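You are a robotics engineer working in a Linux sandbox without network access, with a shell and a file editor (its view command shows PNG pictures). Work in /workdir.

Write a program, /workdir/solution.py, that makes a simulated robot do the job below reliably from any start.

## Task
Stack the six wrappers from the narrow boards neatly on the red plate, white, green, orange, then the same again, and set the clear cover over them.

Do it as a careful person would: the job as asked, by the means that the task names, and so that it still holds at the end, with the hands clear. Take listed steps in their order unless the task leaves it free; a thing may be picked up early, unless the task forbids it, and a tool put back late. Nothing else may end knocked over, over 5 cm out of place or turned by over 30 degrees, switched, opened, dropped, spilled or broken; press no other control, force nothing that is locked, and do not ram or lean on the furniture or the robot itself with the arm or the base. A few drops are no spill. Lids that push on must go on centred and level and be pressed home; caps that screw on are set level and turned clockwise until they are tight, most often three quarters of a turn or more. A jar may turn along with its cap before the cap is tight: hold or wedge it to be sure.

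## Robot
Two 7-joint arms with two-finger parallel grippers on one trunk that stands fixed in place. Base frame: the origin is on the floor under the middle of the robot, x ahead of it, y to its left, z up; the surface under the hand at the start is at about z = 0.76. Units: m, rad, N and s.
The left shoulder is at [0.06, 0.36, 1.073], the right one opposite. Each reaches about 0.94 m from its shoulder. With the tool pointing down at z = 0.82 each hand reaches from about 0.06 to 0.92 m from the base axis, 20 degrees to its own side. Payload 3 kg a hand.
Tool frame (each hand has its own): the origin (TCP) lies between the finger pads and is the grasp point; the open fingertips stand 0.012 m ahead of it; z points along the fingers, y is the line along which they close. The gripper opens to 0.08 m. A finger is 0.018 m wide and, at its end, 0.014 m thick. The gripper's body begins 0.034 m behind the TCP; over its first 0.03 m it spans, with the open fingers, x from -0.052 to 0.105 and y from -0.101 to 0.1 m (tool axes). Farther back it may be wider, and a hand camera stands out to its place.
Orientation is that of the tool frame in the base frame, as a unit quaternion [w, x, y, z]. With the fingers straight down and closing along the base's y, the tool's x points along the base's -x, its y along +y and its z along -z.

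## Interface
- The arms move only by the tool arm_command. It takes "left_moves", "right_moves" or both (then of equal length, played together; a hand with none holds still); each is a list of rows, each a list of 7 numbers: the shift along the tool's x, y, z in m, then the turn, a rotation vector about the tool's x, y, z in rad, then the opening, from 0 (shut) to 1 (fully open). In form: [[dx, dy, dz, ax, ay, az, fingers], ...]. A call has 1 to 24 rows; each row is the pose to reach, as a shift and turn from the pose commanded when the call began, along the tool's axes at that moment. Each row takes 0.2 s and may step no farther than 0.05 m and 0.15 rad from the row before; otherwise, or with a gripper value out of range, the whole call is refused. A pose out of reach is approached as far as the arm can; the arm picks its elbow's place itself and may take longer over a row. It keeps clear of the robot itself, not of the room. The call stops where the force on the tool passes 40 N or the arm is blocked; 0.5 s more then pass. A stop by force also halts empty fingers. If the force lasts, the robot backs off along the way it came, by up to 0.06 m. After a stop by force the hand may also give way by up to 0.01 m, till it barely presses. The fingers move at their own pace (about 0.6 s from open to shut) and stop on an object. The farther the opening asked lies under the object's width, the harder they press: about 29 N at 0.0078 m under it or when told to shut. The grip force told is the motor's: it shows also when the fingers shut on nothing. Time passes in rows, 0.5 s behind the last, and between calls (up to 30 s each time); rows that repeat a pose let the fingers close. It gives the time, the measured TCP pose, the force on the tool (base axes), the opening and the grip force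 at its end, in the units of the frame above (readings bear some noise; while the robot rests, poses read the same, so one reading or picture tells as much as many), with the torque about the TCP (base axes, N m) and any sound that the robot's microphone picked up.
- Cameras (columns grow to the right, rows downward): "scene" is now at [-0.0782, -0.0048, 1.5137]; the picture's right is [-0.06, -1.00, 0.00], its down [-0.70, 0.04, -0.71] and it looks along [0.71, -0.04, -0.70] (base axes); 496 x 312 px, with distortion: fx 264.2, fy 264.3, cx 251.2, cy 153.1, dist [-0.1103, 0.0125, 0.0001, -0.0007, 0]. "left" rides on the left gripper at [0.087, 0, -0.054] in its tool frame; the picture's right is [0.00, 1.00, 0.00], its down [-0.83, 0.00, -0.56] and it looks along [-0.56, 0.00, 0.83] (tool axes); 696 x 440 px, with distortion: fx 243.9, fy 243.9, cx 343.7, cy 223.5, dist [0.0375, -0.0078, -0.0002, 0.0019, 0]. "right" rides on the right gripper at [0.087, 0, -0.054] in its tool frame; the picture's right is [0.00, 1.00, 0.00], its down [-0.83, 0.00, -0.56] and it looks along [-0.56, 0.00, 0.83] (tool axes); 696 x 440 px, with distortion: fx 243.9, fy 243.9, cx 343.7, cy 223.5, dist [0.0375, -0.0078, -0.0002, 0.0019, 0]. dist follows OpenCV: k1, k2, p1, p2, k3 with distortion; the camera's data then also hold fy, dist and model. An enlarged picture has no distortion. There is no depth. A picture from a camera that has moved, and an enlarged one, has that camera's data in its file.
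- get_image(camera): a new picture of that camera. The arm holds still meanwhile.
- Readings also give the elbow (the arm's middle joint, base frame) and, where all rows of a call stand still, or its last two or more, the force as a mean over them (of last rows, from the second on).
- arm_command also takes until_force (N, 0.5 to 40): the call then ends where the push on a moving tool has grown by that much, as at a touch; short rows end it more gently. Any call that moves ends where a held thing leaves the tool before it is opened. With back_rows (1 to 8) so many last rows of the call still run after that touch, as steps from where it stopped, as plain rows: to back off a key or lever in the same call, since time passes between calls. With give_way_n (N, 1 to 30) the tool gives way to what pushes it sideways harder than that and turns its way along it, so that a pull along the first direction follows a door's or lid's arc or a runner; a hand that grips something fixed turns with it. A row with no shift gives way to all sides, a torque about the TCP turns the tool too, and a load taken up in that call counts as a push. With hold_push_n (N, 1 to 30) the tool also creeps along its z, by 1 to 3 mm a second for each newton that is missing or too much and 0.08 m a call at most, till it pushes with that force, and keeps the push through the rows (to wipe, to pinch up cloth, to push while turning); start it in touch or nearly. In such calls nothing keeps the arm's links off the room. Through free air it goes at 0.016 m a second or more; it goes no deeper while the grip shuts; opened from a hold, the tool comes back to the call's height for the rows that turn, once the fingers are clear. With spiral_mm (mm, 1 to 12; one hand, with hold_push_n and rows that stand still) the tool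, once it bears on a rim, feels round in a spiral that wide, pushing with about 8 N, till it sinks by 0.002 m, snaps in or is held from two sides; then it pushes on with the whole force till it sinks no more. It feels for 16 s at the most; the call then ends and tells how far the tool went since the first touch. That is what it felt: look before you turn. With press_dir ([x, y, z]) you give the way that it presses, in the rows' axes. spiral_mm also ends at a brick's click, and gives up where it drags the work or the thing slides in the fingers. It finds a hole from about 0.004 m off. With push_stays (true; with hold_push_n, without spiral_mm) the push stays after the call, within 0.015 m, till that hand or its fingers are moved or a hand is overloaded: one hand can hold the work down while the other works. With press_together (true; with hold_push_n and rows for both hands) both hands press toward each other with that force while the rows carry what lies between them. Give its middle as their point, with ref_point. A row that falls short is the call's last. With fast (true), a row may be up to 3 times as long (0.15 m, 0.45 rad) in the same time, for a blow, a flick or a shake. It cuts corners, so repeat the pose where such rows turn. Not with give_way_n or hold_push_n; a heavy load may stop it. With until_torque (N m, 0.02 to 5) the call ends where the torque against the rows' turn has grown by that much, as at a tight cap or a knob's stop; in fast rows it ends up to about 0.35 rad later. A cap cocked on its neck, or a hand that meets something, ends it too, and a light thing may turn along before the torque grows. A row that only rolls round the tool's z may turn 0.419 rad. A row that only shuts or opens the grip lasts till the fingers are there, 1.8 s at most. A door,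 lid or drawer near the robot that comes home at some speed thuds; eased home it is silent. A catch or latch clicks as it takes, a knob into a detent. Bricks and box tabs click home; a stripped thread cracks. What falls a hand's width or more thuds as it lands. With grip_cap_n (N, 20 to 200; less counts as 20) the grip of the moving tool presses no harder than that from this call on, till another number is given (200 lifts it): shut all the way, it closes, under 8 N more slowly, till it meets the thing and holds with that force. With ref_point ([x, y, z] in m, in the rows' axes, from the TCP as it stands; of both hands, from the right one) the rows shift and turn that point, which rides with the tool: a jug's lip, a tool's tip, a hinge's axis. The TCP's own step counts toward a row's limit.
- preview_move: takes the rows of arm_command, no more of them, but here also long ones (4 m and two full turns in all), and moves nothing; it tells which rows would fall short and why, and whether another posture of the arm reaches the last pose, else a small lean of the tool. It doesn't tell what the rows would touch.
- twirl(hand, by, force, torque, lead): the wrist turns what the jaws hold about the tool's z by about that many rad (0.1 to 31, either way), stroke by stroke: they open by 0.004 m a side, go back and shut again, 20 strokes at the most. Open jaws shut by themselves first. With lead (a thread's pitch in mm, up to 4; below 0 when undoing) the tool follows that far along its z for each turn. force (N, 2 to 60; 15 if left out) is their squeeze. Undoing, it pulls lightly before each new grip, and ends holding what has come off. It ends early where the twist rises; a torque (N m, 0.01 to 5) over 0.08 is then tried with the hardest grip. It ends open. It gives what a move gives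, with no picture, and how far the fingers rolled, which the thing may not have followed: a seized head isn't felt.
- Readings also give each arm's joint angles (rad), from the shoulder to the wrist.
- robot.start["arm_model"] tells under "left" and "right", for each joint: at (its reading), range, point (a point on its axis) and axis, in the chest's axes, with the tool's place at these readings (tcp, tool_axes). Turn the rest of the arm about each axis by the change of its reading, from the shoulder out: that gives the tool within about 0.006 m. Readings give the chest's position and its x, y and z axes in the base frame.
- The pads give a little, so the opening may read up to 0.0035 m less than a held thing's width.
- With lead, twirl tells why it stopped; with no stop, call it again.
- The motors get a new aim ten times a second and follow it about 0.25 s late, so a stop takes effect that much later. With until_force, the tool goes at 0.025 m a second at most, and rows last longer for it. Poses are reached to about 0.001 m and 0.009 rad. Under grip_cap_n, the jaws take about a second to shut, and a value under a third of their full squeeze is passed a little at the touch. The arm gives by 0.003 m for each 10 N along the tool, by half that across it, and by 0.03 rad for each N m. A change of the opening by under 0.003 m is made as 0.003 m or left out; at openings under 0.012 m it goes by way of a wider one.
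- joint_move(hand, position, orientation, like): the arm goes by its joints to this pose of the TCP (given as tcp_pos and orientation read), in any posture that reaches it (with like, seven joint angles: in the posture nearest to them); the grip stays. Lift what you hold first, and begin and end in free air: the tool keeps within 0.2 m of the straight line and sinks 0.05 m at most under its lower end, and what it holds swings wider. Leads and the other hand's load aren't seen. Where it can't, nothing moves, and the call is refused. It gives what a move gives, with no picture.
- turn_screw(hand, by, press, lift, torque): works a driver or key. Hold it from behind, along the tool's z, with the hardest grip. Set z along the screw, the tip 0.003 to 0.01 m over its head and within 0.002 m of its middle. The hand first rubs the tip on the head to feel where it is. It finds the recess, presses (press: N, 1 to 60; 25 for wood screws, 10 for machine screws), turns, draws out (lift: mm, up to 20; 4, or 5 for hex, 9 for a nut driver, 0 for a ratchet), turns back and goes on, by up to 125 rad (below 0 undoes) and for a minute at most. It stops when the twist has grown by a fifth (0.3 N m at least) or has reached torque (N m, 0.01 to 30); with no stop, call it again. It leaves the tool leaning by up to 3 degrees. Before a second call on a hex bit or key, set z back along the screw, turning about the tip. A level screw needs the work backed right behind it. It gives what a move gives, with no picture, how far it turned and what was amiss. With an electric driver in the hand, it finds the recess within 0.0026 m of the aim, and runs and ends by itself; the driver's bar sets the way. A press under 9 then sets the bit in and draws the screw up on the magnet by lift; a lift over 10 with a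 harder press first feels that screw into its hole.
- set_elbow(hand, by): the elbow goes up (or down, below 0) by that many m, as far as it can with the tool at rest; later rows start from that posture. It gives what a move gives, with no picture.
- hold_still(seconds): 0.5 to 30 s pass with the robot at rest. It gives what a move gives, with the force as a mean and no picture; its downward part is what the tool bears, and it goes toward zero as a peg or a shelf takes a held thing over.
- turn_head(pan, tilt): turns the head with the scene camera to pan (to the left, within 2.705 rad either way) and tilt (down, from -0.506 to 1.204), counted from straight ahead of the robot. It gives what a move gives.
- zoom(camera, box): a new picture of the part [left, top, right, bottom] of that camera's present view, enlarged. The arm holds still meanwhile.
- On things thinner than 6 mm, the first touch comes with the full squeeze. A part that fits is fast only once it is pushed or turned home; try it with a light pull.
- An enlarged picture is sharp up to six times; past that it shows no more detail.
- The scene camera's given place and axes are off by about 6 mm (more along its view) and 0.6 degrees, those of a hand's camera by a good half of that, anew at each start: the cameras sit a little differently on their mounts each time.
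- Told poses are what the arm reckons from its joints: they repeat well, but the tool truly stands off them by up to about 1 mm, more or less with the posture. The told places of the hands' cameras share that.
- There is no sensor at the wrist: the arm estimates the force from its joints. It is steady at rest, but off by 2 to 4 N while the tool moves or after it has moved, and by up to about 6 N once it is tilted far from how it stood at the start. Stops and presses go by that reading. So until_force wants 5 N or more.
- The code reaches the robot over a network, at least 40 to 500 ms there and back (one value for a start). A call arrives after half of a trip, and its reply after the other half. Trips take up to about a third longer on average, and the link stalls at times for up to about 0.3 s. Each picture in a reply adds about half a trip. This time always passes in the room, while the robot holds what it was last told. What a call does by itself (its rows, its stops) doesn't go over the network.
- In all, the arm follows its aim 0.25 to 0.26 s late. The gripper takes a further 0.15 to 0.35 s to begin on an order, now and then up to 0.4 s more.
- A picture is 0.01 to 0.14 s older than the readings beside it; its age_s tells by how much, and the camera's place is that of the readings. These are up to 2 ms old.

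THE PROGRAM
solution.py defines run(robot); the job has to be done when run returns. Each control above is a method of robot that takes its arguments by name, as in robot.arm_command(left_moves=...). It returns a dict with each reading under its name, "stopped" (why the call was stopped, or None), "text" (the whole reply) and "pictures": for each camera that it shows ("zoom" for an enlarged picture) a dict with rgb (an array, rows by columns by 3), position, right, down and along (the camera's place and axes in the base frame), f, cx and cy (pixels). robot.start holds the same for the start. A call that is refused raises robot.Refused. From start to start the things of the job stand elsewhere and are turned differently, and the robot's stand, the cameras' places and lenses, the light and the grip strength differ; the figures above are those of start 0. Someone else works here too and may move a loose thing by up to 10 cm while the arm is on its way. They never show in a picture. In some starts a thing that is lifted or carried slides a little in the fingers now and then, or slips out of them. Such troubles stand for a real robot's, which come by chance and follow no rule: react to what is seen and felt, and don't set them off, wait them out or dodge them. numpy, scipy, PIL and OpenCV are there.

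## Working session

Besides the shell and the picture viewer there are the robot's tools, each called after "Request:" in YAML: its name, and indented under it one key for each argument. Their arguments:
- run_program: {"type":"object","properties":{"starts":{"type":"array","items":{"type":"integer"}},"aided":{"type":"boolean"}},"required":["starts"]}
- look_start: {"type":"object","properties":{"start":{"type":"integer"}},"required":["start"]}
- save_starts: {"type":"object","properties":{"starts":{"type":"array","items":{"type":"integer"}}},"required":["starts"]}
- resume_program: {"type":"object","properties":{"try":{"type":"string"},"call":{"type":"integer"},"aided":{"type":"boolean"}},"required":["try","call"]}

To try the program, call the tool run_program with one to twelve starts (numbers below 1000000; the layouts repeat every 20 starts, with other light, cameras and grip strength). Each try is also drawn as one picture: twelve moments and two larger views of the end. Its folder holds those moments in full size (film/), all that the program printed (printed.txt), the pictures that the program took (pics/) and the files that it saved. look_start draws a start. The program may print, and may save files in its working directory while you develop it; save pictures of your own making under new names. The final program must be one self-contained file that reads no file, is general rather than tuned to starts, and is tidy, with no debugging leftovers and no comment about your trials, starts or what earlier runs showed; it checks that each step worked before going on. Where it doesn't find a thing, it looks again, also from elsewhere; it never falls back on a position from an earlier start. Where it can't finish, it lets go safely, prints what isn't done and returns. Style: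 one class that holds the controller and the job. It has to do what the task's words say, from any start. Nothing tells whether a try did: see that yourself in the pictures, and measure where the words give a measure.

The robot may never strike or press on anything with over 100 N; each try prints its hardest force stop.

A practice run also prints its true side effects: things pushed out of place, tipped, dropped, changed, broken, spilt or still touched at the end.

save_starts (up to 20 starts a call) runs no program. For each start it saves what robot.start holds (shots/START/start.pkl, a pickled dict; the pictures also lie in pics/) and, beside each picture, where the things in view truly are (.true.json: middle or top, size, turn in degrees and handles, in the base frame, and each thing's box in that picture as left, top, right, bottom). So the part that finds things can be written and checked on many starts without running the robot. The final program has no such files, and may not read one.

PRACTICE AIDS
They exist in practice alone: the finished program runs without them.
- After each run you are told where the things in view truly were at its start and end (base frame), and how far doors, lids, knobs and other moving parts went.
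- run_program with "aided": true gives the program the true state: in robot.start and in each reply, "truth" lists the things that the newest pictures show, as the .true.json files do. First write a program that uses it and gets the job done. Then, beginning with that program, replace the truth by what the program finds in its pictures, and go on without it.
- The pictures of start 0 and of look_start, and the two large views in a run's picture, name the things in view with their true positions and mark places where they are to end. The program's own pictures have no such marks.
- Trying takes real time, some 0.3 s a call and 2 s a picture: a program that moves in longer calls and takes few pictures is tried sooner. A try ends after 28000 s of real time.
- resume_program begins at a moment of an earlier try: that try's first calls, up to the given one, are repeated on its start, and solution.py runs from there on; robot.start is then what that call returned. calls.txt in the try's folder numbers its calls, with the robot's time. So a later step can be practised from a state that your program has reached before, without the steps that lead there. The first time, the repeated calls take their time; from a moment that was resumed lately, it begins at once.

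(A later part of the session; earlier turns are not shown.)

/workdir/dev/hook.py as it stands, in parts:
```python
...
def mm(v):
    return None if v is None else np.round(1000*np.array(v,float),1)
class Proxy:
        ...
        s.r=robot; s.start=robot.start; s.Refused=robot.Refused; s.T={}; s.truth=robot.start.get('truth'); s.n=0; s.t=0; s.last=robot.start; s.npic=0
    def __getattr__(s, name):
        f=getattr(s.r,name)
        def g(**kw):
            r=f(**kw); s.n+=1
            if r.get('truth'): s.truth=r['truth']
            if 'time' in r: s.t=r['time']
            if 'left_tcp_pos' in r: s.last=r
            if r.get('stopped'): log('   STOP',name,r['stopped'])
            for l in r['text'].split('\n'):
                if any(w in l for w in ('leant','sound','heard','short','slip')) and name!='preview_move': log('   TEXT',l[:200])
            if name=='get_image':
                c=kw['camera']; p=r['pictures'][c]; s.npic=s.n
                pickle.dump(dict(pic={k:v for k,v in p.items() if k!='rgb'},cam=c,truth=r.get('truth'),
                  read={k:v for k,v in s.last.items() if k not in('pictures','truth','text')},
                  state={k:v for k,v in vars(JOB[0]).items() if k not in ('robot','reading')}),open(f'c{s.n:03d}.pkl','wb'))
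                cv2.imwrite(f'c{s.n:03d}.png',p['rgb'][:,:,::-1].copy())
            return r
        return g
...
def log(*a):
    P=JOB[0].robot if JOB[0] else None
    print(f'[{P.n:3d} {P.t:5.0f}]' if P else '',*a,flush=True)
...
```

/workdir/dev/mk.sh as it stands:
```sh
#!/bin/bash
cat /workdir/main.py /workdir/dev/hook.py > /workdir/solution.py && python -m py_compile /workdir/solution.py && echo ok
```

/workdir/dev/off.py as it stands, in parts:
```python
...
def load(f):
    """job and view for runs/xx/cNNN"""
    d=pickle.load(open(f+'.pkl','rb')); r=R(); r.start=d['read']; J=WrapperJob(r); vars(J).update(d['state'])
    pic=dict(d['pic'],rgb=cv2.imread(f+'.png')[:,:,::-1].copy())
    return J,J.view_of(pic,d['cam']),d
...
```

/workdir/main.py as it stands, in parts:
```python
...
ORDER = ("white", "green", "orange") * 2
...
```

Request:
run_program:
  starts: [14,19,0,1,24,30,34,36]
  aided: true

```text
start 14: the program ran to its end; ended at 317 s after 181 calls; force stops 0; side effects: none; picture: runs/021_start14/film.png
truly, at the start (base frame, m): white wrapper middle [0.449, 0.159, 0.78], its own corners [[0.48, 0.134, 0.781], [0.473, 0.19, 0.781], [0.418, 0.183, 0.78], [0.424, 0.127, 0.78]], 100% lying open; white wrapper middle [0.478, -0.591, 0.78], its own corners [[0.508, -0.618, 0.781], [0.504, -0.562, 0.781], [0.448, -0.565, 0.78], [0.451, -0.621, 0.78]], 100% lying open; green wrapper middle [0.461, 0.055, 0.78], its own corners [[0.493, 0.03, 0.781], [0.485, 0.085, 0.781], [0.429, 0.08, 0.78], [0.437, 0.024, 0.78]], 100% lying open; green wrapper middle [0.472, -0.486, 0.78], its own corners [[0.501, -0.512, 0.781], [0.499, -0.456, 0.781], [0.443, -0.46, 0.78], [0.444, -0.517, 0.78]], 100% lying open; orange wrapper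 middle [0.437, 0.263, 0.78], its own corners [[0.468, 0.239, 0.781], [0.461, 0.295, 0.781], [0.406, 0.287, 0.78], [0.411, 0.231, 0.78]], 100% lying open; orange wrapper middle [0.466, -0.381, 0.78], its own corners [[0.496, -0.408, 0.781], [0.492, -0.352, 0.781], [0.436, -0.354, 0.78], [0.44, -0.411, 0.78]], 100% lying open; clear cover middle [0.684, 0.207, 0.788], turned 64.0 degrees; red plate middle [0.476, -0.169, 0.77], turned -91.0 degrees; narrow board middle [0.462, 0.161, 0.77], turned -83.0 degrees; dumpling middle [0.806, -0.133, 0.772]; dumpling middle [0.822, -0.201, 0.774]; dumpling middle [0.842, -0.123, 0.772]; dumpling middle [0.829, -0.272, 0.774]; dumpling middle [0.856, -0.193, 0.774]; narrow board middle [0.485, -0.485, 0.77], turned -87.0 degrees; dumpling middle [0.878, -0.127, 0.773]
truly, at the end (base frame, m): white wrapper middle [0.478, -0.172, 0.773], its own corners [[0.515, -0.188, 0.773], [0.494, -0.136, 0.773], [0.442, -0.156, 0.773], [0.462, -0.208, 0.773]], 100% lying open; green wrapper middle [0.478, -0.17, 0.774], its own corners [[0.472, -0.21, 0.774], [0.516, -0.176, 0.775], [0.484, -0.129, 0.774], [0.439, -0.164, 0.774]], 100% lying open; orange wrapper middle [0.476, -0.173, 0.776], its own corners [[0.514, -0.187, 0.777], [0.489, -0.137, 0.776], [0.437, -0.16, 0.776], [0.463, -0.211, 0.776]], 100% lying open; clear cover middle [0.477, -0.167, 0.797], turned 26.0 degrees; red plate middle [0.476, -0.169, 0.77], turned -91.0 degrees; narrow board middle [0.485, -0.485, 0.77], turned -87.0 degrees; filling paddle middle [0.809, -0.736, 0.851], turned 96.0 degrees; finished dumpling wrapper middle [0.826, -0.484, 0.761], its own corners [[0.855, -0.514, 0.761], [0.853, -0.457, 0.761], [0.795, -0.454, 0.761], [0.797, -0.513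, 0.761]], 100% lying open; finished dumpling wrapper middle [0.867, -0.505, 0.761], its own corners [[0.894, -0.535, 0.761], [0.894, -0.472, 0.761], [0.836, -0.479, 0.762], [0.836, -0.533, 0.761]], 100% lying open; dumpling middle [0.841, -0.408, 0.774]; second roller swivel middle [0.723, -0.875, 0.781], turned to 0.0 degrees (shut 0.0, open 360.0); full basin of greens middle [0.906, -0.726, 0.805], turned 90.0 degrees; dumpling middle [0.877, -0.402, 0.775]; dumpling middle [0.829, -0.339, 0.773]; paper napkin middle [0.921, -0.548, 0.761], its own corners [[0.982, -0.583, 0.76], [0.962, -0.491, 0.76], [0.866, -0.509, 0.76], [0.884, -0.602, 0.761]], 100% lying open; dumpling middle [0.912, -0.407, 0.773]
truly, parts that move: second roller swivel turns from 0 (shut) to 360 (open) degrees: 0 at the start, 0 to 0 on the way, 0 at the end

start 19: the program ran to its end; ended at 343 s after 162 calls; force stops 0; side effects: none; picture: runs/021_start19/film.png
truly, at the start (base frame, m): white wrapper middle [0.593, 0.128, 0.78], its own corners [[0.615, 0.094, 0.781], [0.627, 0.149, 0.781], [0.572, 0.161, 0.78], [0.559, 0.105, 0.78]], 100% lying open; white wrapper middle [0.668, -0.626, 0.78], its own corners [[0.691, -0.66, 0.781], [0.701, -0.604, 0.781], [0.646, -0.593, 0.78], [0.635, -0.649, 0.78]], 100% lying open; green wrapper middle [0.571, 0.025, 0.78], its own corners [[0.593, -0.009, 0.781], [0.604, 0.046, 0.781], [0.549, 0.06, 0.78], [0.538, 0.003, 0.78]], 100% lying open; green wrapper middle [0.688, -0.523, 0.78], its own corners [[0.71, -0.556, 0.781], [0.721, -0.5, 0.781], [0.666, -0.491, 0.78], [0.654, -0.546, 0.78]], 100% lying open; orange wrapper middle [0.615, 0.23, 0.78], its own corners [[0.637, 0.197, 0.781], [0.649,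 0.252, 0.781], [0.594, 0.263, 0.78], [0.581, 0.208, 0.78]], 100% lying open; orange wrapper middle [0.708, -0.42, 0.78], its own corners [[0.73, -0.453, 0.781], [0.74, -0.398, 0.781], [0.685, -0.386, 0.78], [0.675, -0.442, 0.78]], 100% lying open; clear cover middle [0.769, 0.207, 0.788], turned 89.0 degrees; red plate middle [0.75, -0.213, 0.77], turned -176.0 degrees; narrow board middle [0.606, 0.125, 0.77], turned -102.0 degrees; dumpling middle [0.956, -0.183, 0.772]
truly, at the end (base frame, m): white wrapper middle [0.751, -0.213, 0.773], its own corners [[0.783, -0.236, 0.773], [0.774, -0.18, 0.773], [0.718, -0.191, 0.773], [0.727, -0.247, 0.773]], 100% lying open; white wrapper middle [0.75, -0.212, 0.769], its own corners [[0.783, -0.236, 0.769], [0.773, -0.18, 0.769], [0.717, -0.189, 0.769], [0.726, -0.244, 0.769]], 100% lying open; green wrapper middle [0.75, -0.213, 0.774], its own corners [[0.783, -0.236, 0.774], [0.772, -0.181, 0.774], [0.716, -0.19, 0.774], [0.728, -0.246, 0.774]], 100% lying open; green wrapper middle [0.752, -0.212, 0.77], its own corners [[0.785, -0.234, 0.77], [0.775, -0.179, 0.77], [0.72, -0.191, 0.77], [0.73, -0.247, 0.77]], 100% lying open; orange wrapper middle [0.748, -0.213, 0.776], its own corners [[0.772, -0.245, 0.776], [0.78, -0.189, 0.776], [0.725, -0.182, 0.776], [0.715, -0.237, 0.776]], 100% lying open; orange wrapper middle [0.752, -0.213, 0.772], its own corners [[0.785, -0.235, 0.772], [0.773, -0.18, 0.772], [0.718, -0.19, 0.771], [0.73, -0.246, 0.772]], 100% lying open; clear cover middle [0.752, -0.209, 0.797], turned 66.0 degrees; red plate middle [0.75, -0.213, 0.77], turned -176.0 degrees; narrow board middle [0.701, -0.526, 0.77], turned -101.0 degrees

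start 0: the program ran to its end; ended at 341 s after 197 calls; force stops 0; side effects: none; picture: runs/021_start0/film.png
truly, at the start (base frame, m): white wrapper middle [0.553, 0.208, 0.78], its own corners [[0.588, 0.189, 0.781], [0.572, 0.243, 0.781], [0.518, 0.227, 0.78], [0.533, 0.173, 0.78]], 100% lying open; white wrapper middle [0.578, -0.499, 0.78], its own corners [[0.603, -0.532, 0.781], [0.609, -0.475, 0.781], [0.554, -0.468, 0.78], [0.546, -0.523, 0.78]], 100% lying open; green wrapper middle [0.582, 0.108, 0.78], its own corners [[0.618, 0.088, 0.781], [0.601, 0.142, 0.781], [0.546, 0.127, 0.78], [0.563, 0.073, 0.78]], 100% lying open; green wrapper middle [0.592, -0.395, 0.78], its own corners [[0.616, -0.426, 0.781], [0.624, -0.371, 0.781], [0.568, -0.364, 0.78], [0.559, -0.42, 0.78]], 100% lying open; orange wrapper middle [0.523, 0.309, 0.78], its own corners [[0.558, 0.29, 0.781], [0.543, 0.345, 0.781], [0.489, 0.328, 0.78], [0.504, 0.274, 0.78]], 100% lying open; orange wrapper middle [0.606, -0.291, 0.78], its own corners [[0.63, -0.323, 0.781], [0.637, -0.267, 0.781], [0.581, -0.258, 0.78], [0.574, -0.315, 0.78]], 100% lying open; clear cover middle [0.855, 0.136, 0.788], turned -107.0 degrees; red plate middle [0.642, -0.111, 0.77], turned 179.0 degrees; narrow board middle [0.565, 0.212, 0.77], turned -74.0 degrees; narrow board middle [0.605, -0.397, 0.77], turned -98.0 degrees
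truly, at the end (base frame, m): white wrapper middle [0.642, -0.11, 0.769], its own corners [[0.646, -0.149, 0.769], [0.682, -0.106, 0.769], [0.639, -0.07, 0.769], [0.602, -0.113, 0.769]], 100% lying open; white wrapper middle [0.645, -0.109, 0.773], its own corners [[0.682, -0.125, 0.773], [0.66, -0.072, 0.773], [0.608, -0.093, 0.773], [0.629, -0.145, 0.773]], 100% lying open; orange wrapper middle [0.643, -0.109, 0.772], its own corners [[0.647, -0.149, 0.771], [0.683, -0.106, 0.771], [0.639, -0.071, 0.771], [0.602, -0.113, 0.771]], 100% lying open; orange wrapper middle [0.642, -0.109, 0.776], its own corners [[0.679, -0.124, 0.776], [0.658, -0.073, 0.776], [0.605, -0.093, 0.776], [0.627, -0.146, 0.776]], 100% lying open; clear cover middle [0.642, -0.106, 0.797], turned -130.0 degrees; red plate middle [0.642, -0.111, 0.77], turned 179.0 degrees; narrow board middle [0.605, -0.397, 0.77], turned -98.0 degrees; filling paddle middle [0.909, -0.686, 0.851], turned 96.0 degrees; second roller swivel middle [0.823, -0.824, 0.781], turned to 0.0 degrees (shut 0.0, open 360.0); narrow board middle [0.565, 0.212, 0.77], turned -74.0 degrees
truly, parts that move: second roller swivel turns from 0 (shut) to 360 (open) degrees: 0 at the start, 0 to 0 on the way, 0 at the end

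start 1: the program ran to its end; ended at 338 s after 173 calls; force stops 0; side effects: none; picture: runs/021_start1/film.png
truly, at the start (base frame, m): white wrapper middle [0.506, 0.101, 0.78], its own corners [[0.531, 0.071, 0.781], [0.536, 0.127, 0.781], [0.48, 0.132, 0.78], [0.474, 0.075, 0.78]], 100% lying open; white wrapper middle [0.587, -0.582, 0.78], its own corners [[0.609, -0.616, 0.781], [0.621, -0.561, 0.781], [0.566, -0.548, 0.78], [0.554, -0.603, 0.78]], 100% lying open; green wrapper middle [0.496, -0.003, 0.78], its own corners [[0.522, -0.034, 0.781], [0.526, 0.022, 0.781], [0.47, 0.028, 0.78], [0.466, -0.029, 0.78]], 100% lying open; green wrapper middle [0.611, -0.479, 0.78], its own corners [[0.632, -0.512, 0.781], [0.645, -0.458, 0.781], [0.59, -0.446, 0.78], [0.576, -0.501, 0.78]], 100% lying open; orange wrapper middle [0.515, 0.206, 0.78], its own corners [[0.541, 0.175, 0.781], [0.546, 0.232, 0.781], [0.49, 0.236, 0.78], [0.484, 0.18, 0.78]], 100% lying open; orange wrapper middle [0.634, -0.377, 0.78], its own corners [[0.656, -0.411, 0.781], [0.667, -0.356, 0.781], [0.613, -0.342, 0.78], [0.601, -0.398, 0.78]], 100% lying open; clear cover middle [0.771, 0.093, 0.788], turned 35.0 degrees; red plate middle [0.509, -0.195, 0.77], turned -97.0 degrees; narrow board middle [0.519, 0.1, 0.77], turned -95.0 degrees; dumpling middle [0.806, -0.183, 0.772]; dumpling middle [0.822, -0.251, 0.774]; dumpling middle [0.842, -0.173, 0.772]; dumpling middle [0.856, -0.243, 0.774]; dumpling middle [0.829, -0.322, 0.774]; narrow board middle [0.623, -0.482, 0.77], turned -103.0 degrees; dumpling middle [0.878, -0.177, 0.773]
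truly, at the end (base frame, m): white wrapper middle [0.51, -0.193, 0.769], its own corners [[0.508, -0.232, 0.769], [0.55, -0.195, 0.769], [0.513, -0.153, 0.769], [0.47, -0.19, 0.769]], 100% lying open; white wrapper middle [0.508, -0.194, 0.773], its own corners [[0.545, -0.213, 0.773], [0.526, -0.159, 0.773], [0.473, -0.177, 0.773], [0.49, -0.23, 0.773]], 100% lying open; orange wrapper middle [0.509, -0.193, 0.776], its own corners [[0.541, -0.217, 0.776], [0.532, -0.162, 0.776], [0.476, -0.169, 0.776], [0.485, -0.225, 0.776]], 100% lying open; clear cover middle [0.508, -0.191, 0.797], turned 4.0 degrees; red plate middle [0.509, -0.195, 0.77], turned -97.0 degrees; narrow board middle [0.623, -0.482, 0.77], turned -103.0 degrees; filling paddle middle [0.809, -0.786, 0.851], turned 96.0 degrees; finished dumpling wrapper middle [0.826, -0.534, 0.761], its own corners [[0.855, -0.564, 0.761], [0.853, -0.507, 0.761], [0.795, -0.504, 0.761], [0.797, -0.563, 0.761]], 100% lying open; dumpling middle [0.841, -0.458, 0.774]; finished dumpling wrapper middle [0.867, -0.555, 0.761], its own corners [[0.894, -0.585, 0.761], [0.894, -0.522, 0.761], [0.836, -0.529, 0.762], [0.836, -0.583, 0.761]], 100% lying open; dumpling middle [0.829, -0.389, 0.773]; dumpling middle [0.877, -0.452, 0.775]; dumpling middle [0.865, -0.382, 0.774]; paper napkin middle [0.921, -0.598, 0.761], its own corners [[0.982, -0.633, 0.76], [0.962, -0.541, 0.76], [0.866, -0.559, 0.76], [0.884, -0.652, 0.761]], 100% lying open; dumpling middle [0.912, -0.457, 0.773]; dumpling middle [0.829, -0.322, 0.774]

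start 24: the program ran to its end; ended at 304 s after 174 calls; force stops 0; side effects: none; picture: runs/021_start24/film.png
truly, at the start (base frame, m): white wrapper middle [0.459, 0.099, 0.78], its own corners [[0.486, 0.071, 0.781], [0.488, 0.127, 0.781], [0.432, 0.128, 0.78], [0.429, 0.071, 0.78]], 100% lying open; white wrapper middle [0.467, -0.621, 0.78], its own corners [[0.494, -0.652, 0.781], [0.497, -0.595, 0.781], [0.441, -0.591, 0.78], [0.437, -0.647, 0.78]], 100% lying open; green wrapper middle [0.457, -0.006, 0.78], its own corners [[0.484, -0.035, 0.781], [0.484, 0.021, 0.781], [0.428, 0.024, 0.78], [0.428, -0.033, 0.78]], 100% lying open; green wrapper middle [0.474, -0.516, 0.78], its own corners [[0.5, -0.546, 0.781], [0.504, -0.489, 0.781], [0.448, -0.487, 0.78], [0.443, -0.543, 0.78]], 100% lying open; orange wrapper middle [0.461, 0.204, 0.78], its own corners [[0.489, 0.175, 0.781], [0.491, 0.232, 0.781], [0.434, 0.232, 0.78], [0.432, 0.176, 0.78]], 100% lying open; orange wrapper middle [0.481, -0.411, 0.78], its own corners [[0.507, -0.441, 0.781], [0.51, -0.385, 0.781], [0.454, -0.381, 0.78], [0.451, -0.438, 0.78]], 100% lying open; clear cover middle [0.673, 0.046, 0.788], turned -23.0 degrees; red plate middle [0.507, -0.192, 0.77], turned -91.0 degrees; dumpling middle [0.806, -0.183, 0.772]; dumpling middle [0.822, -0.252, 0.774]; dumpling middle [0.842, -0.174, 0.772]; dumpling middle [0.856, -0.243, 0.774]; dumpling middle [0.878, -0.178, 0.773]; dumpling middle [0.829, -0.322, 0.774]; narrow board middle [0.472, 0.099, 0.77], turned -91.0 degrees; dumpling middle [0.891, -0.248, 0.774]
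truly, at the end (base frame, m): white wrapper middle [0.511, -0.192, 0.773], its own corners [[0.547, -0.211, 0.773], [0.53, -0.157, 0.773], [0.477, -0.173, 0.773], [0.492, -0.227, 0.773]], 100% lying open; green wrapper middle [0.511, -0.189, 0.774], its own corners [[0.547, -0.208, 0.774], [0.529, -0.155, 0.774], [0.475, -0.17, 0.774], [0.492, -0.224, 0.774]], 100% lying open; orange wrapper middle [0.51, -0.191, 0.776], its own corners [[0.506, -0.23, 0.776], [0.55, -0.195, 0.776], [0.514, -0.152, 0.776], [0.47, -0.187, 0.776]], 100% lying open; orange wrapper middle [0.509, -0.192, 0.772], its own corners [[0.545, -0.21, 0.771], [0.527, -0.157, 0.772], [0.473, -0.174, 0.771], [0.491, -0.227, 0.772]], 100% lying open; clear cover middle [0.51, -0.191, 0.797], turned -47.0 degrees; red plate middle [0.507, -0.192, 0.77], turned -91.0 degrees; narrow board middle [0.487, -0.517, 0.77], turned -94.0 degrees; filling paddle middle [0.809, -0.786, 0.851], turned 96.0 degrees; finished dumpling wrapper middle [0.825, -0.535, 0.761], its own corners [[0.855, -0.564, 0.761], [0.853, -0.507, 0.761], [0.795, -0.505, 0.761], [0.797, -0.563, 0.761]], 100% lying open; dumpling middle [0.841, -0.458, 0.774]; finished dumpling wrapper middle [0.867, -0.555, 0.761], its own corners [[0.894, -0.585, 0.761], [0.894, -0.522, 0.761], [0.836, -0.53, 0.762], [0.836, -0.583, 0.761]], 100% lying open; dumpling middle [0.829, -0.389, 0.773]; dumpling middle [0.876, -0.453, 0.775]; dumpling middle [0.865, -0.382, 0.774]; paper napkin middle [0.921, -0.598, 0.761], its own corners [[0.982, -0.633, 0.76], [0.962, -0.541, 0.76], [0.866, -0.559, 0.76], [0.884, -0.652, 0.761]], 100% lying open; dumpling middle [0.912, -0.457, 0.773]
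truly, parts that move: second roller swivel turns from 0 (shut) to 360 (open) degrees: 0 at the start, 0 to 0 on the way, 0 at the end

start 30: the program ran to its end; ended at 355 s after 181 calls; force stops 0; side effects: none; picture: runs/021_start30/film.png
truly, at the start (base frame, m): white wrapper middle [0.47, 0.138, 0.78], its own corners [[0.491, 0.104, 0.781], [0.503, 0.159, 0.781], [0.448, 0.171, 0.78], [0.435, 0.116, 0.78]], 100% lying open; white wrapper middle [0.478, -0.572, 0.78], its own corners [[0.5, -0.606, 0.781], [0.511, -0.551, 0.781], [0.456, -0.539, 0.78], [0.444, -0.594, 0.78]], 100% lying open; green wrapper middle [0.447, 0.035, 0.78], its own corners [[0.469, 0.001, 0.781], [0.48, 0.056, 0.781], [0.425, 0.07, 0.78], [0.414, 0.014, 0.78]], 100% lying open; green wrapper middle [0.5, -0.469, 0.78], its own corners [[0.521, -0.502, 0.781], [0.533, -0.447, 0.781], [0.478, -0.437, 0.78], [0.465, -0.492, 0.78]], 100% lying open; orange wrapper middle [0.492, 0.24, 0.78], its own corners [[0.514, 0.207, 0.781], [0.526, 0.262, 0.781], [0.471, 0.273, 0.78], [0.458, 0.218, 0.78]], 100% lying open; orange wrapper middle [0.521, -0.367, 0.78], its own corners [[0.543, -0.4, 0.781], [0.554, -0.345, 0.781], [0.499, -0.332, 0.78], [0.488, -0.388, 0.78]], 100% lying open; clear cover middle [0.654, 0.094, 0.788], turned -119.0 degrees; red plate middle [0.495, -0.147, 0.77], turned -91.0 degrees; narrow board middle [0.482, 0.135, 0.77], turned -102.0 degrees; dumpling middle [0.806, -0.133, 0.772]; dumpling middle [0.822, -0.201, 0.774]; dumpling middle [0.842, -0.123, 0.772]; dumpling middle [0.829, -0.272, 0.774]; dumpling middle [0.856, -0.193, 0.774]; dumpling middle [0.878, -0.127, 0.773]; dumpling middle [0.866, -0.263, 0.772]
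truly, at the end (base frame, m): white wrapper middle [0.495, -0.147, 0.773], its own corners [[0.533, -0.16, 0.773], [0.508, -0.109, 0.773], [0.457, -0.134, 0.773], [0.481, -0.184, 0.773]], 100% lying open; green wrapper middle [0.492, -0.144, 0.774], its own corners [[0.489, -0.184, 0.774], [0.53, -0.147, 0.774], [0.495, -0.103, 0.774], [0.452, -0.141, 0.774]], 100% lying open; green wrapper middle [0.494, -0.148, 0.77], its own corners [[0.531, -0.161, 0.77], [0.508, -0.11, 0.77], [0.458, -0.135, 0.77], [0.48, -0.187, 0.77]], 100% lying open; orange wrapper middle [0.495, -0.144, 0.776], its own corners [[0.533, -0.157, 0.776], [0.507, -0.107, 0.776], [0.456, -0.131, 0.776], [0.482, -0.181, 0.776]], 100% lying open; clear cover middle [0.494, -0.141, 0.797], turned -149.0 degrees; red plate middle [0.495, -0.147, 0.77], turned -91.0 degrees; narrow board middle [0.512, -0.472, 0.77], turned -102.0 degrees; filling paddle middle [0.809, -0.736, 0.851], turned 96.0 degrees; finished dumpling wrapper middle [0.826, -0.484, 0.761], its own corners [[0.855, -0.514, 0.761], [0.853, -0.457, 0.761], [0.795, -0.454, 0.761], [0.797, -0.513, 0.761]], 100% lying open; finished dumpling wrapper middle [0.867, -0.505, 0.761], its own corners [[0.894, -0.535, 0.761], [0.894, -0.472, 0.761], [0.836, -0.479, 0.762], [0.836, -0.533, 0.761]], 100% lying open; dumpling middle [0.841, -0.408, 0.774]; second roller swivel middle [0.723, -0.875, 0.781], turned to 0.0 degrees (shut 0.0, open 360.0); full basin of greens middle [0.906, -0.726, 0.805], turned 90.0 degrees; dumpling middle [0.877, -0.402, 0.775]; dumpling middle [0.829, -0.339, 0.773]; paper napkin middle [0.921, -0.548, 0.761], its own corners [[0.982, -0.583, 0.76], [0.962, -0.491, 0.76], [0.866, -0.509, 0.76], [0.884, -0.602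, 0.761]], 100% lying open
truly, parts that move: second roller swivel turns from 0 (shut) to 360 (open) degrees: 0 at the start, 0 to 0 on the way, 0 at the end

start 34: the program ran to its end; ended at 318 s after 187 calls; force stops 0; side effects: none; picture: runs/021_start34/film.png
truly, at the start (base frame, m): white wrapper middle [0.449, 0.159, 0.78], its own corners [[0.48, 0.134, 0.781], [0.473, 0.19, 0.781], [0.418, 0.183, 0.78], [0.424, 0.127, 0.78]], 100% lying open; white wrapper middle [0.478, -0.591, 0.78], its own corners [[0.508, -0.618, 0.781], [0.504, -0.562, 0.781], [0.448, -0.565, 0.78], [0.451, -0.621, 0.78]], 100% lying open; green wrapper middle [0.461, 0.055, 0.78], its own corners [[0.493, 0.03, 0.781], [0.485, 0.085, 0.781], [0.429, 0.08, 0.78], [0.437, 0.024, 0.78]], 100% lying open; green wrapper middle [0.472, -0.486, 0.78], its own corners [[0.501, -0.512, 0.781], [0.499, -0.456, 0.781], [0.443, -0.46, 0.78], [0.444, -0.517, 0.78]], 100% lying open; orange wrapper middle [0.437, 0.263, 0.78], its own corners [[0.468, 0.239, 0.781], [0.461, 0.295, 0.781], [0.406, 0.287, 0.78], [0.411, 0.231, 0.78]], 100% lying open; orange wrapper middle [0.466, -0.381, 0.78], its own corners [[0.496, -0.408, 0.781], [0.492, -0.352, 0.781], [0.436, -0.354, 0.78], [0.44, -0.411, 0.78]], 100% lying open; clear cover middle [0.684, 0.207, 0.788], turned 64.0 degrees; red plate middle [0.476, -0.169, 0.77], turned -91.0 degrees; dumpling middle [0.806, -0.133, 0.772]; dumpling middle [0.822, -0.201, 0.774]; dumpling middle [0.829, -0.272, 0.774]; dumpling middle [0.842, -0.123, 0.772]; narrow board middle [0.462, 0.161, 0.77], turned -83.0 degrees; dumpling middle [0.856, -0.193, 0.774]; dumpling middle [0.866, -0.263, 0.772]; dumpling middle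 [0.829, -0.339, 0.773]
truly, at the end (base frame, m): green wrapper middle [0.478, -0.175, 0.774], its own corners [[0.471, -0.214, 0.774], [0.516, -0.182, 0.774], [0.486, -0.134, 0.774], [0.439, -0.167, 0.774]], 100% lying open; green wrapper middle [0.475, -0.174, 0.77], its own corners [[0.512, -0.188, 0.77], [0.49, -0.136, 0.77], [0.439, -0.159, 0.77], [0.46, -0.212, 0.77]], 100% lying open; orange wrapper middle [0.478, -0.177, 0.771], its own corners [[0.472, -0.217, 0.771], [0.518, -0.183, 0.771], [0.484, -0.139, 0.771], [0.438, -0.171, 0.772]], 100% lying open; orange wrapper middle [0.482, -0.173, 0.776], its own corners [[0.519, -0.189, 0.776], [0.498, -0.137, 0.776], [0.445, -0.157, 0.776], [0.466, -0.209, 0.776]], 100% lying open; clear cover middle [0.48, -0.172, 0.797], turned 27.0 degrees; red plate middle [0.476, -0.169, 0.77], turned -91.0 degrees; narrow board middle [0.485, -0.485, 0.77], turned -87.0 degrees; filling paddle middle [0.809, -0.736, 0.851], turned 96.0 degrees; finished dumpling wrapper middle [0.826, -0.484, 0.761], its own corners [[0.855, -0.514, 0.761], [0.853, -0.457, 0.761], [0.795, -0.454, 0.761], [0.797, -0.513, 0.761]], 100% lying open; finished dumpling wrapper middle [0.867, -0.505, 0.761], its own corners [[0.894, -0.535, 0.761], [0.894, -0.472, 0.761], [0.836, -0.479, 0.762], [0.836, -0.533, 0.761]], 100% lying open; dumpling middle [0.841, -0.408, 0.774]; second roller swivel middle [0.723, -0.875, 0.781], turned to 0.0 degrees (shut 0.0, open 360.0); full basin of greens middle [0.906, -0.726, 0.805], turned 90.0 degrees; dumpling middle [0.877, -0.402, 0.775]; dumpling middle [0.829, -0.339, 0.773]; paper napkin middle [0.921, -0.548, 0.761], its own corners [[0.982, -0.583, 0.76], [0.962, -0.491, 0.76], [0.866, -0.509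, 0.76], [0.884, -0.602, 0.761]], 100% lying open
truly, parts that move: second roller swivel turns from 0 (shut) to 360 (open) degrees: 0 at the start, 0 to 0 on the way, 0 at the end

start 36: the program ran to its end; ended at 315 s after 167 calls; force stops 0; side effects: none; picture: runs/021_start36/film.png
truly, at the start (base frame, m): white wrapper middle [0.492, 0.142, 0.78], its own corners [[0.525, 0.12, 0.781], [0.513, 0.175, 0.781], [0.459, 0.163, 0.78], [0.47, 0.107, 0.78]], 100% lying open; white wrapper middle [0.649, -0.573, 0.78], its own corners [[0.685, -0.592, 0.781], [0.667, -0.538, 0.781], [0.613, -0.555, 0.78], [0.631, -0.609, 0.78]], 100% lying open; green wrapper middle [0.515, 0.039, 0.78], its own corners [[0.549, 0.017, 0.781], [0.535, 0.072, 0.781], [0.48, 0.061, 0.78], [0.493, 0.006, 0.78]], 100% lying open; green wrapper middle [0.616, -0.473, 0.78], its own corners [[0.651, -0.491, 0.781], [0.634, -0.437, 0.781], [0.581, -0.456, 0.78], [0.597, -0.51, 0.78]], 100% lying open; orange wrapper middle [0.469, 0.244, 0.78], its own corners [[0.503, 0.223, 0.781], [0.491, 0.278, 0.781], [0.437, 0.265, 0.78], [0.447, 0.21, 0.78]], 100% lying open; orange wrapper middle [0.584, -0.373, 0.78], its own corners [[0.619, -0.392, 0.781], [0.601, -0.339, 0.781], [0.547, -0.355, 0.78], [0.566, -0.409, 0.78]], 100% lying open; clear cover middle [0.771, 0.089, 0.788], turned -109.0 degrees; red plate middle [0.583, -0.152, 0.77], turned -1.0 degrees; narrow board middle [0.505, 0.145, 0.77], turned -78.0 degrees; dumpling middle [0.856, -0.133, 0.772]; dumpling middle [0.872, -0.202, 0.774]; dumpling middle [0.892, -0.124, 0.772]; dumpling middle [0.906, -0.193, 0.774]; dumpling middle [0.879, -0.272, 0.774]; dumpling middle [0.928, -0.128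, 0.773]
truly, at the end (base frame, m): white wrapper middle [0.584, -0.153, 0.769], its own corners [[0.583, -0.193, 0.769], [0.624, -0.154, 0.769], [0.585, -0.113, 0.769], [0.543, -0.152, 0.769]], 100% lying open; white wrapper middle [0.583, -0.154, 0.773], its own corners [[0.62, -0.171, 0.773], [0.601, -0.118, 0.773], [0.548, -0.137, 0.773], [0.566, -0.19, 0.773]], 100% lying open; green wrapper middle [0.58, -0.152, 0.774], its own corners [[0.579, -0.192, 0.774], [0.619, -0.153, 0.775], [0.58, -0.111, 0.774], [0.54, -0.152, 0.774]], 100% lying open; orange wrapper middle [0.581, -0.156, 0.772], its own corners [[0.58, -0.196, 0.771], [0.621, -0.157, 0.772], [0.582, -0.117, 0.771], [0.54, -0.155, 0.771]], 100% lying open; orange wrapper middle [0.58, -0.153, 0.776], its own corners [[0.617, -0.168, 0.776], [0.594, -0.117, 0.776], [0.542, -0.138, 0.776], [0.564, -0.19, 0.776]], 100% lying open; clear cover middle [0.58, -0.152, 0.797], turned -133.0 degrees; red plate middle [0.583, -0.152, 0.77], turned -1.0 degrees; narrow board middle [0.629, -0.469, 0.77], turned -72.0 degrees; filling paddle middle [0.859, -0.736, 0.851], turned 96.0 degrees; finished dumpling wrapper middle [0.875, -0.485, 0.761], its own corners [[0.905, -0.514, 0.761], [0.903, -0.457, 0.761], [0.845, -0.455, 0.761], [0.847, -0.513, 0.761]], 100% lying open; second roller swivel middle [0.773, -0.875, 0.781], turned to 0.0 degrees (shut 0.0, open 360.0); finished dumpling wrapper middle [0.917, -0.505, 0.761], its own corners [[0.944, -0.535, 0.761], [0.944, -0.472, 0.761], [0.886, -0.48, 0.762], [0.886, -0.533, 0.761]], 100% lying open; dumpling middle [0.891, -0.408, 0.774]
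truly, parts that move: second roller swivel turns from 0 (shut) to 360 (open) degrees: 0 at the start, 0 to 0 on the way, 0 at the end
```

```bash
cd /workdir && python dev/summ.py '021_*'; grep -h swing runs/021_start14/log.txt | cut -c1-130 | head -30
```

```text
021_start0 | wL (2,-1) =-0,0 | gR (-5,-1) (1,0) =2,-1 | oL (4,-1) (1,-0) =1,-1 | wR (1,-1) =2,-1 | gL (-3,-2) =-3,1 | oR (-1,-1) =-2,-0
    w[0 1] g[3 2] o[1 2] w[3 2] g[-1 4] o[0 2]  20:survey6 173:knob 175:knob 184:touch 192:knob 194:knob DONE 341s
021_start1 | wL (-2,0) =-2,1 | gR (-3,0) =-1,-0 | oL (0,-1) =1,-2 | wR (-1,-3) =0,-2 | gL (-4,-2) (-0,-1) =1,2 | oR (-1,-1) =-0,-0
    w[1 3] g[0 2] o[-2 1] w[-1 1] g[-1 2] o[0 2]  13:survey6 149:knob 151:knob 160:touch 168:knob 170:knob DONE 338s
021_start14 | wL (-1,0) =-2,1 | gR (-3,-2) =-2,-2 | oL (2,1) =1,1 | wR (2,-2) =1,-2 | gL (-3,-3) (1,-0) =0,2 | oR (-1,0) =-4,-2
    w[0 2] g[-2 -2] o[2 -2] w[2 -3] g[2 -1] o[0 -4]  13:survey6 
      [ 75   132] refused it found no way there; nothing moved
      156:knob 158:knob 167:touch 175:knob 177:knob DONE 317s
021_start19 | wR (0,-0) =-0,-1 | gR (-4,-1) (0,0) =2,-1 | oR (1,-1) =0,-1 | wR (-0,1) =-2,-1 | gR (-2,-1) =-1,-1 | oR (-2,-0) =-3,-1
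    w[0 1] g[2 1] o[2 0] w[1 0] g[0 0] o[-2 0]  13:survey6 134:knob 136:knob 138:knob 140:knob 149:touch 157:knob 159:knob DONE 342s
021_start24 | wL (-3,1) =-1,0 | gR (-4,-0) (1,-0) =3,-1 | oR (-1,-2) =-0,-2 | wR (3,-2) =2,-2 | gR (-2,-4) (2,2) =1,0 | oL (-3,2) =0,0
    w[1 1] g[4 2] o[2 0] w[4 0] g[4 3] o[3 1]  13:survey6 150:knob 152:knob 161:touch 169:knob 171:knob DONE 304s
021_start30 | wL (1,-3) =-2,-0 | gR (-3,-2) =-0,-2 | oL (4,-1) (1,-0) =-1,1 | wR (0,-3) =2,-2 | gL (-1,-2) =-3,1 | oR (0,-2) =0,-0
    w[-1 0] g[-1 -1] o[-3 1] w[0 0] g[-3 3] o[0 3]  13:survey6 157:knob 159:knob 168:touch 176:knob 178:knob DONE 355s
021_start34 | wL (-3,3) (-1,1) =1,-0 | gR (-4,-1) =-1,-1 | oL (1,2) =3,-0 | wR (1,-3) =2,-2 | gL (-4,1) =-2,1 | oR (-5,-1) (1,-2) =4,-0
    w[1 -4] g[-1 -5] o[2 -8] w[5 -5] g[2 -6] o[6 -4]  13:survey6 
      [ 81   137] refused it found no way there; nothing moved
      162:knob 164:knob 173:touch 181:knob 183:knob DONE 318s
021_start36 | wL (3,0) =1,1 | gR (-3,-0) =-2,-1 | oL (3,-2) =2,-2 | wR (2,-1) =2,-1 | gL (-2,-1) =-3,0 | oR (-3,-0) =-3,0
    w[1 -1] g[-1 -2] o[-2 -4] w[0 -2] g[-3 0] o[-3 -1]  13:survey6 143:knob 145:knob 154:touch 162:knob 164:knob DONE 315s
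[  2     4]    swing l [0.58, 0.58, 1.02] 3.7s [-1.7, 1.0, 1.6, 2.0, -1.0, 1.4, -1.0]
[  5    11]    swing r [0.58, -0.58, 1.02] 4.3s [-1.7, 1.0, 1.6, 2.0, -1.0, 1.4, -1.0]
[ 11    19]    swing l [0.55, 0.13, 1.05] 3.3s [-1.0, 0.6, 1.6, 2.1, -0.6, 1.2, 0.9]
[ 23    38]    swing l [0.58, 0.58, 1.02] 2.7s [-1.7, 0.8, 1.5, 2.0, -0.8, 1.2, -1.1]
[ 34    59]    swing r [0.58, -0.58, 1.02] 2.0s [-1.7, 1.0, 1.6, 2.0, -1.0, 1.4, -0.9]
[ 37    63]    swing l [0.53, 0.09, 0.98] 2.3s [-1.0, 0.3, 1.6, 2.4, -1.3, 0.7, 0.1]
[ 38    64]    swing l [0.42, 0.16, 0.9] 1.4s [-1.4, 0.3, 1.8, 2.8, -1.7, 0.6, 0.5]
[ 53    93]    swing l [0.58, 0.58, 1.02] 3.4s [-1.7, 0.7, 1.5, 2.0, -0.8, 1.2, -1.1]
[ 56    98]    swing r [0.57, -0.54, 0.98] 2.2s [-2.0, 0.7, 1.5, 2.4, -1.2, 0.4, -1.2]
[ 57   100]    swing r [0.43, -0.49, 0.9] 1.9s [-2.2, 0.5, 1.4, 2.7, -2.0, 0.0, -0.5]
[ 72   126]    swing r [0.58, -0.58, 1.02] 2.5s [-1.7, 0.8, 1.5, 2.0, -0.8, 1.2, -1.1]
[ 75   132]    swing l [0.58, 0.21, 0.98] 2.1s [-1.3, 0.4, 1.6, 2.4, -1.4, 0.5, -0.1]
[ 75   132]    swing l [0.4, 0.26, 0.9] 0.0s [-1.3, 0.4, 1.6, 2.4, -1.4, 0.5, -0.1]
[ 90   162]    swing l [0.58, 0.58, 1.02] 3.3s [-1.7, 1.0, 1.6, 2.0, -1.0, 1.4, -1.0]
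[ 92   166]    swing r [0.44, -0.59, 0.9] 2.2s [-2.3, 0.8, 1.3, 2.7, -1.6, 0.3, -1.3]
[107   194]    swing r [0.58, -0.58, 1.02] 2.5s [-1.7, 0.8, 1.6, 2.0, -0.9, 1.3, -1.0]
[110   200]    swing l [0.46, 0.0, 0.98] 2.5s [-0.7, 0.7, 1.6, 2.3, -1.5, 1.1, 0.3]
[131   238]    swing l [0.58, 0.58, 1.02] 3.2s [-1.7, 0.9, 1.6, 2.0, -1.0, 1.4, -1.0]
[134   243]    swing r [0.6, -0.39, 0.98] 2.0s [-1.7, 0.6, 1.5, 2.4, -1.4, 0.4, -0.7]
[135   245]    swing r [0.43, -0.38, 0.9] 1.9s [-2.1, 0.5, 1.7, 2.8, -2.1, 0.2, -0.1]
[151   271]    swing r [0.58, -0.58, 1.02] 2.0s [-1.7, 0.7, 1.5, 2.0, -0.8, 1.2, -1.1]
[154   277]    swing l [0.66, 0.21, 0.98] 2.0s [-1.2, 0.9, 1.4, 2.2, -1.9, 0.6, -1.9]
[170   302]    swing l [0.58, 0.58, 1.02] 3.8s [-1.7, 0.8, 1.6, 2.0, -0.8, 1.2, -1.0]
[173   307]    swing r [0.55, -0.13, 0.98] 2.3s [-1.2, 0.4, 1.4, 2.4, -1.9, 0.2, -1.7]
[179   316]    swing r [0.58, -0.58, 1.02] 2.4s [-1.7, 1.0, 1.6, 2.0, -1.0, 1.4, -1.0]
```

```bash
cd /workdir && python - <<'E'
h=open('dev/hook.py').read()
h=h.replace('''            if r.get('truth'): s.truth=r['truth']
''','''            if r.get('truth'): s.truth=r['truth']; s.watch()
''')
h=h.replace('''    def __getattr__(s, name):''','''    def watch(s):
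        K=s.T
        for t in s.truth:
            n=t['name']; c=np.array(t['centre']); rest={'red plate':[0.77],'narrow board':[0.77],'clear cover':[0.788]}.get(n,[0.78,0.761] if n.split()[0] in ORDER else [])
            if not any(abs(c[2]-z)<0.0015 for z in rest): continue
            L=K.setdefault(n,[]); d=min([np.linalg.norm(c-p) for p in L]+[9])
            if d>0.006:
                if d<0.2: log('MOVED',n,mm(c),'by',mm(d))
                L.append(c)
    def __getattr__(s, name):''')
open('dev/hook.py','w').write(h)
E
dev/mk.sh; sed -n '/ 75 /,/ 88 /p' runs/021_start14/log.txt | cut -c1-200; python - <<'E'
import pickle,numpy as np
for n in (77,78,79,80,81):
    try: d=pickle.load(open(f'/workdir/runs/021_start14/c{n:03d}.pkl','rb')); print(n,d['read']['left_joint angles'])
    except Exception as e: pass
E
```

```text
ok
[ 75   132]    swing l [0.58, 0.21, 0.98] 2.1s [-1.3, 0.4, 1.6, 2.4, -1.4, 0.5, -0.1]
[ 75   132] refused it found no way there; nothing moved
[ 75   132]    swing l [0.4, 0.26, 0.9] 0.0s [-1.3, 0.4, 1.6, 2.4, -1.4, 0.5, -0.1]
[ 77   135] hover orange left err [0.6 1.  0.7] r 40.7 over 15.7 head 6 slant 0.00 sup 64
[ 81   145] taken gap 1.9
[ 83   149] bed [ 477.9 -170.2  770.8] plate err [1.  0.9 9. ] gap 1.9
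[ 86   154] held al 1.7 sd 0.8 sup 63 aim [0. 0. 0.] plate [-0.6 -1.2  0. ]
[ 88   157] laid al 1.4 sd 1.1 r 40.3 sup 74
77 [-2.234, 0.253, 2.354, 2.878, -1.957, 0.309, 0.529]
```

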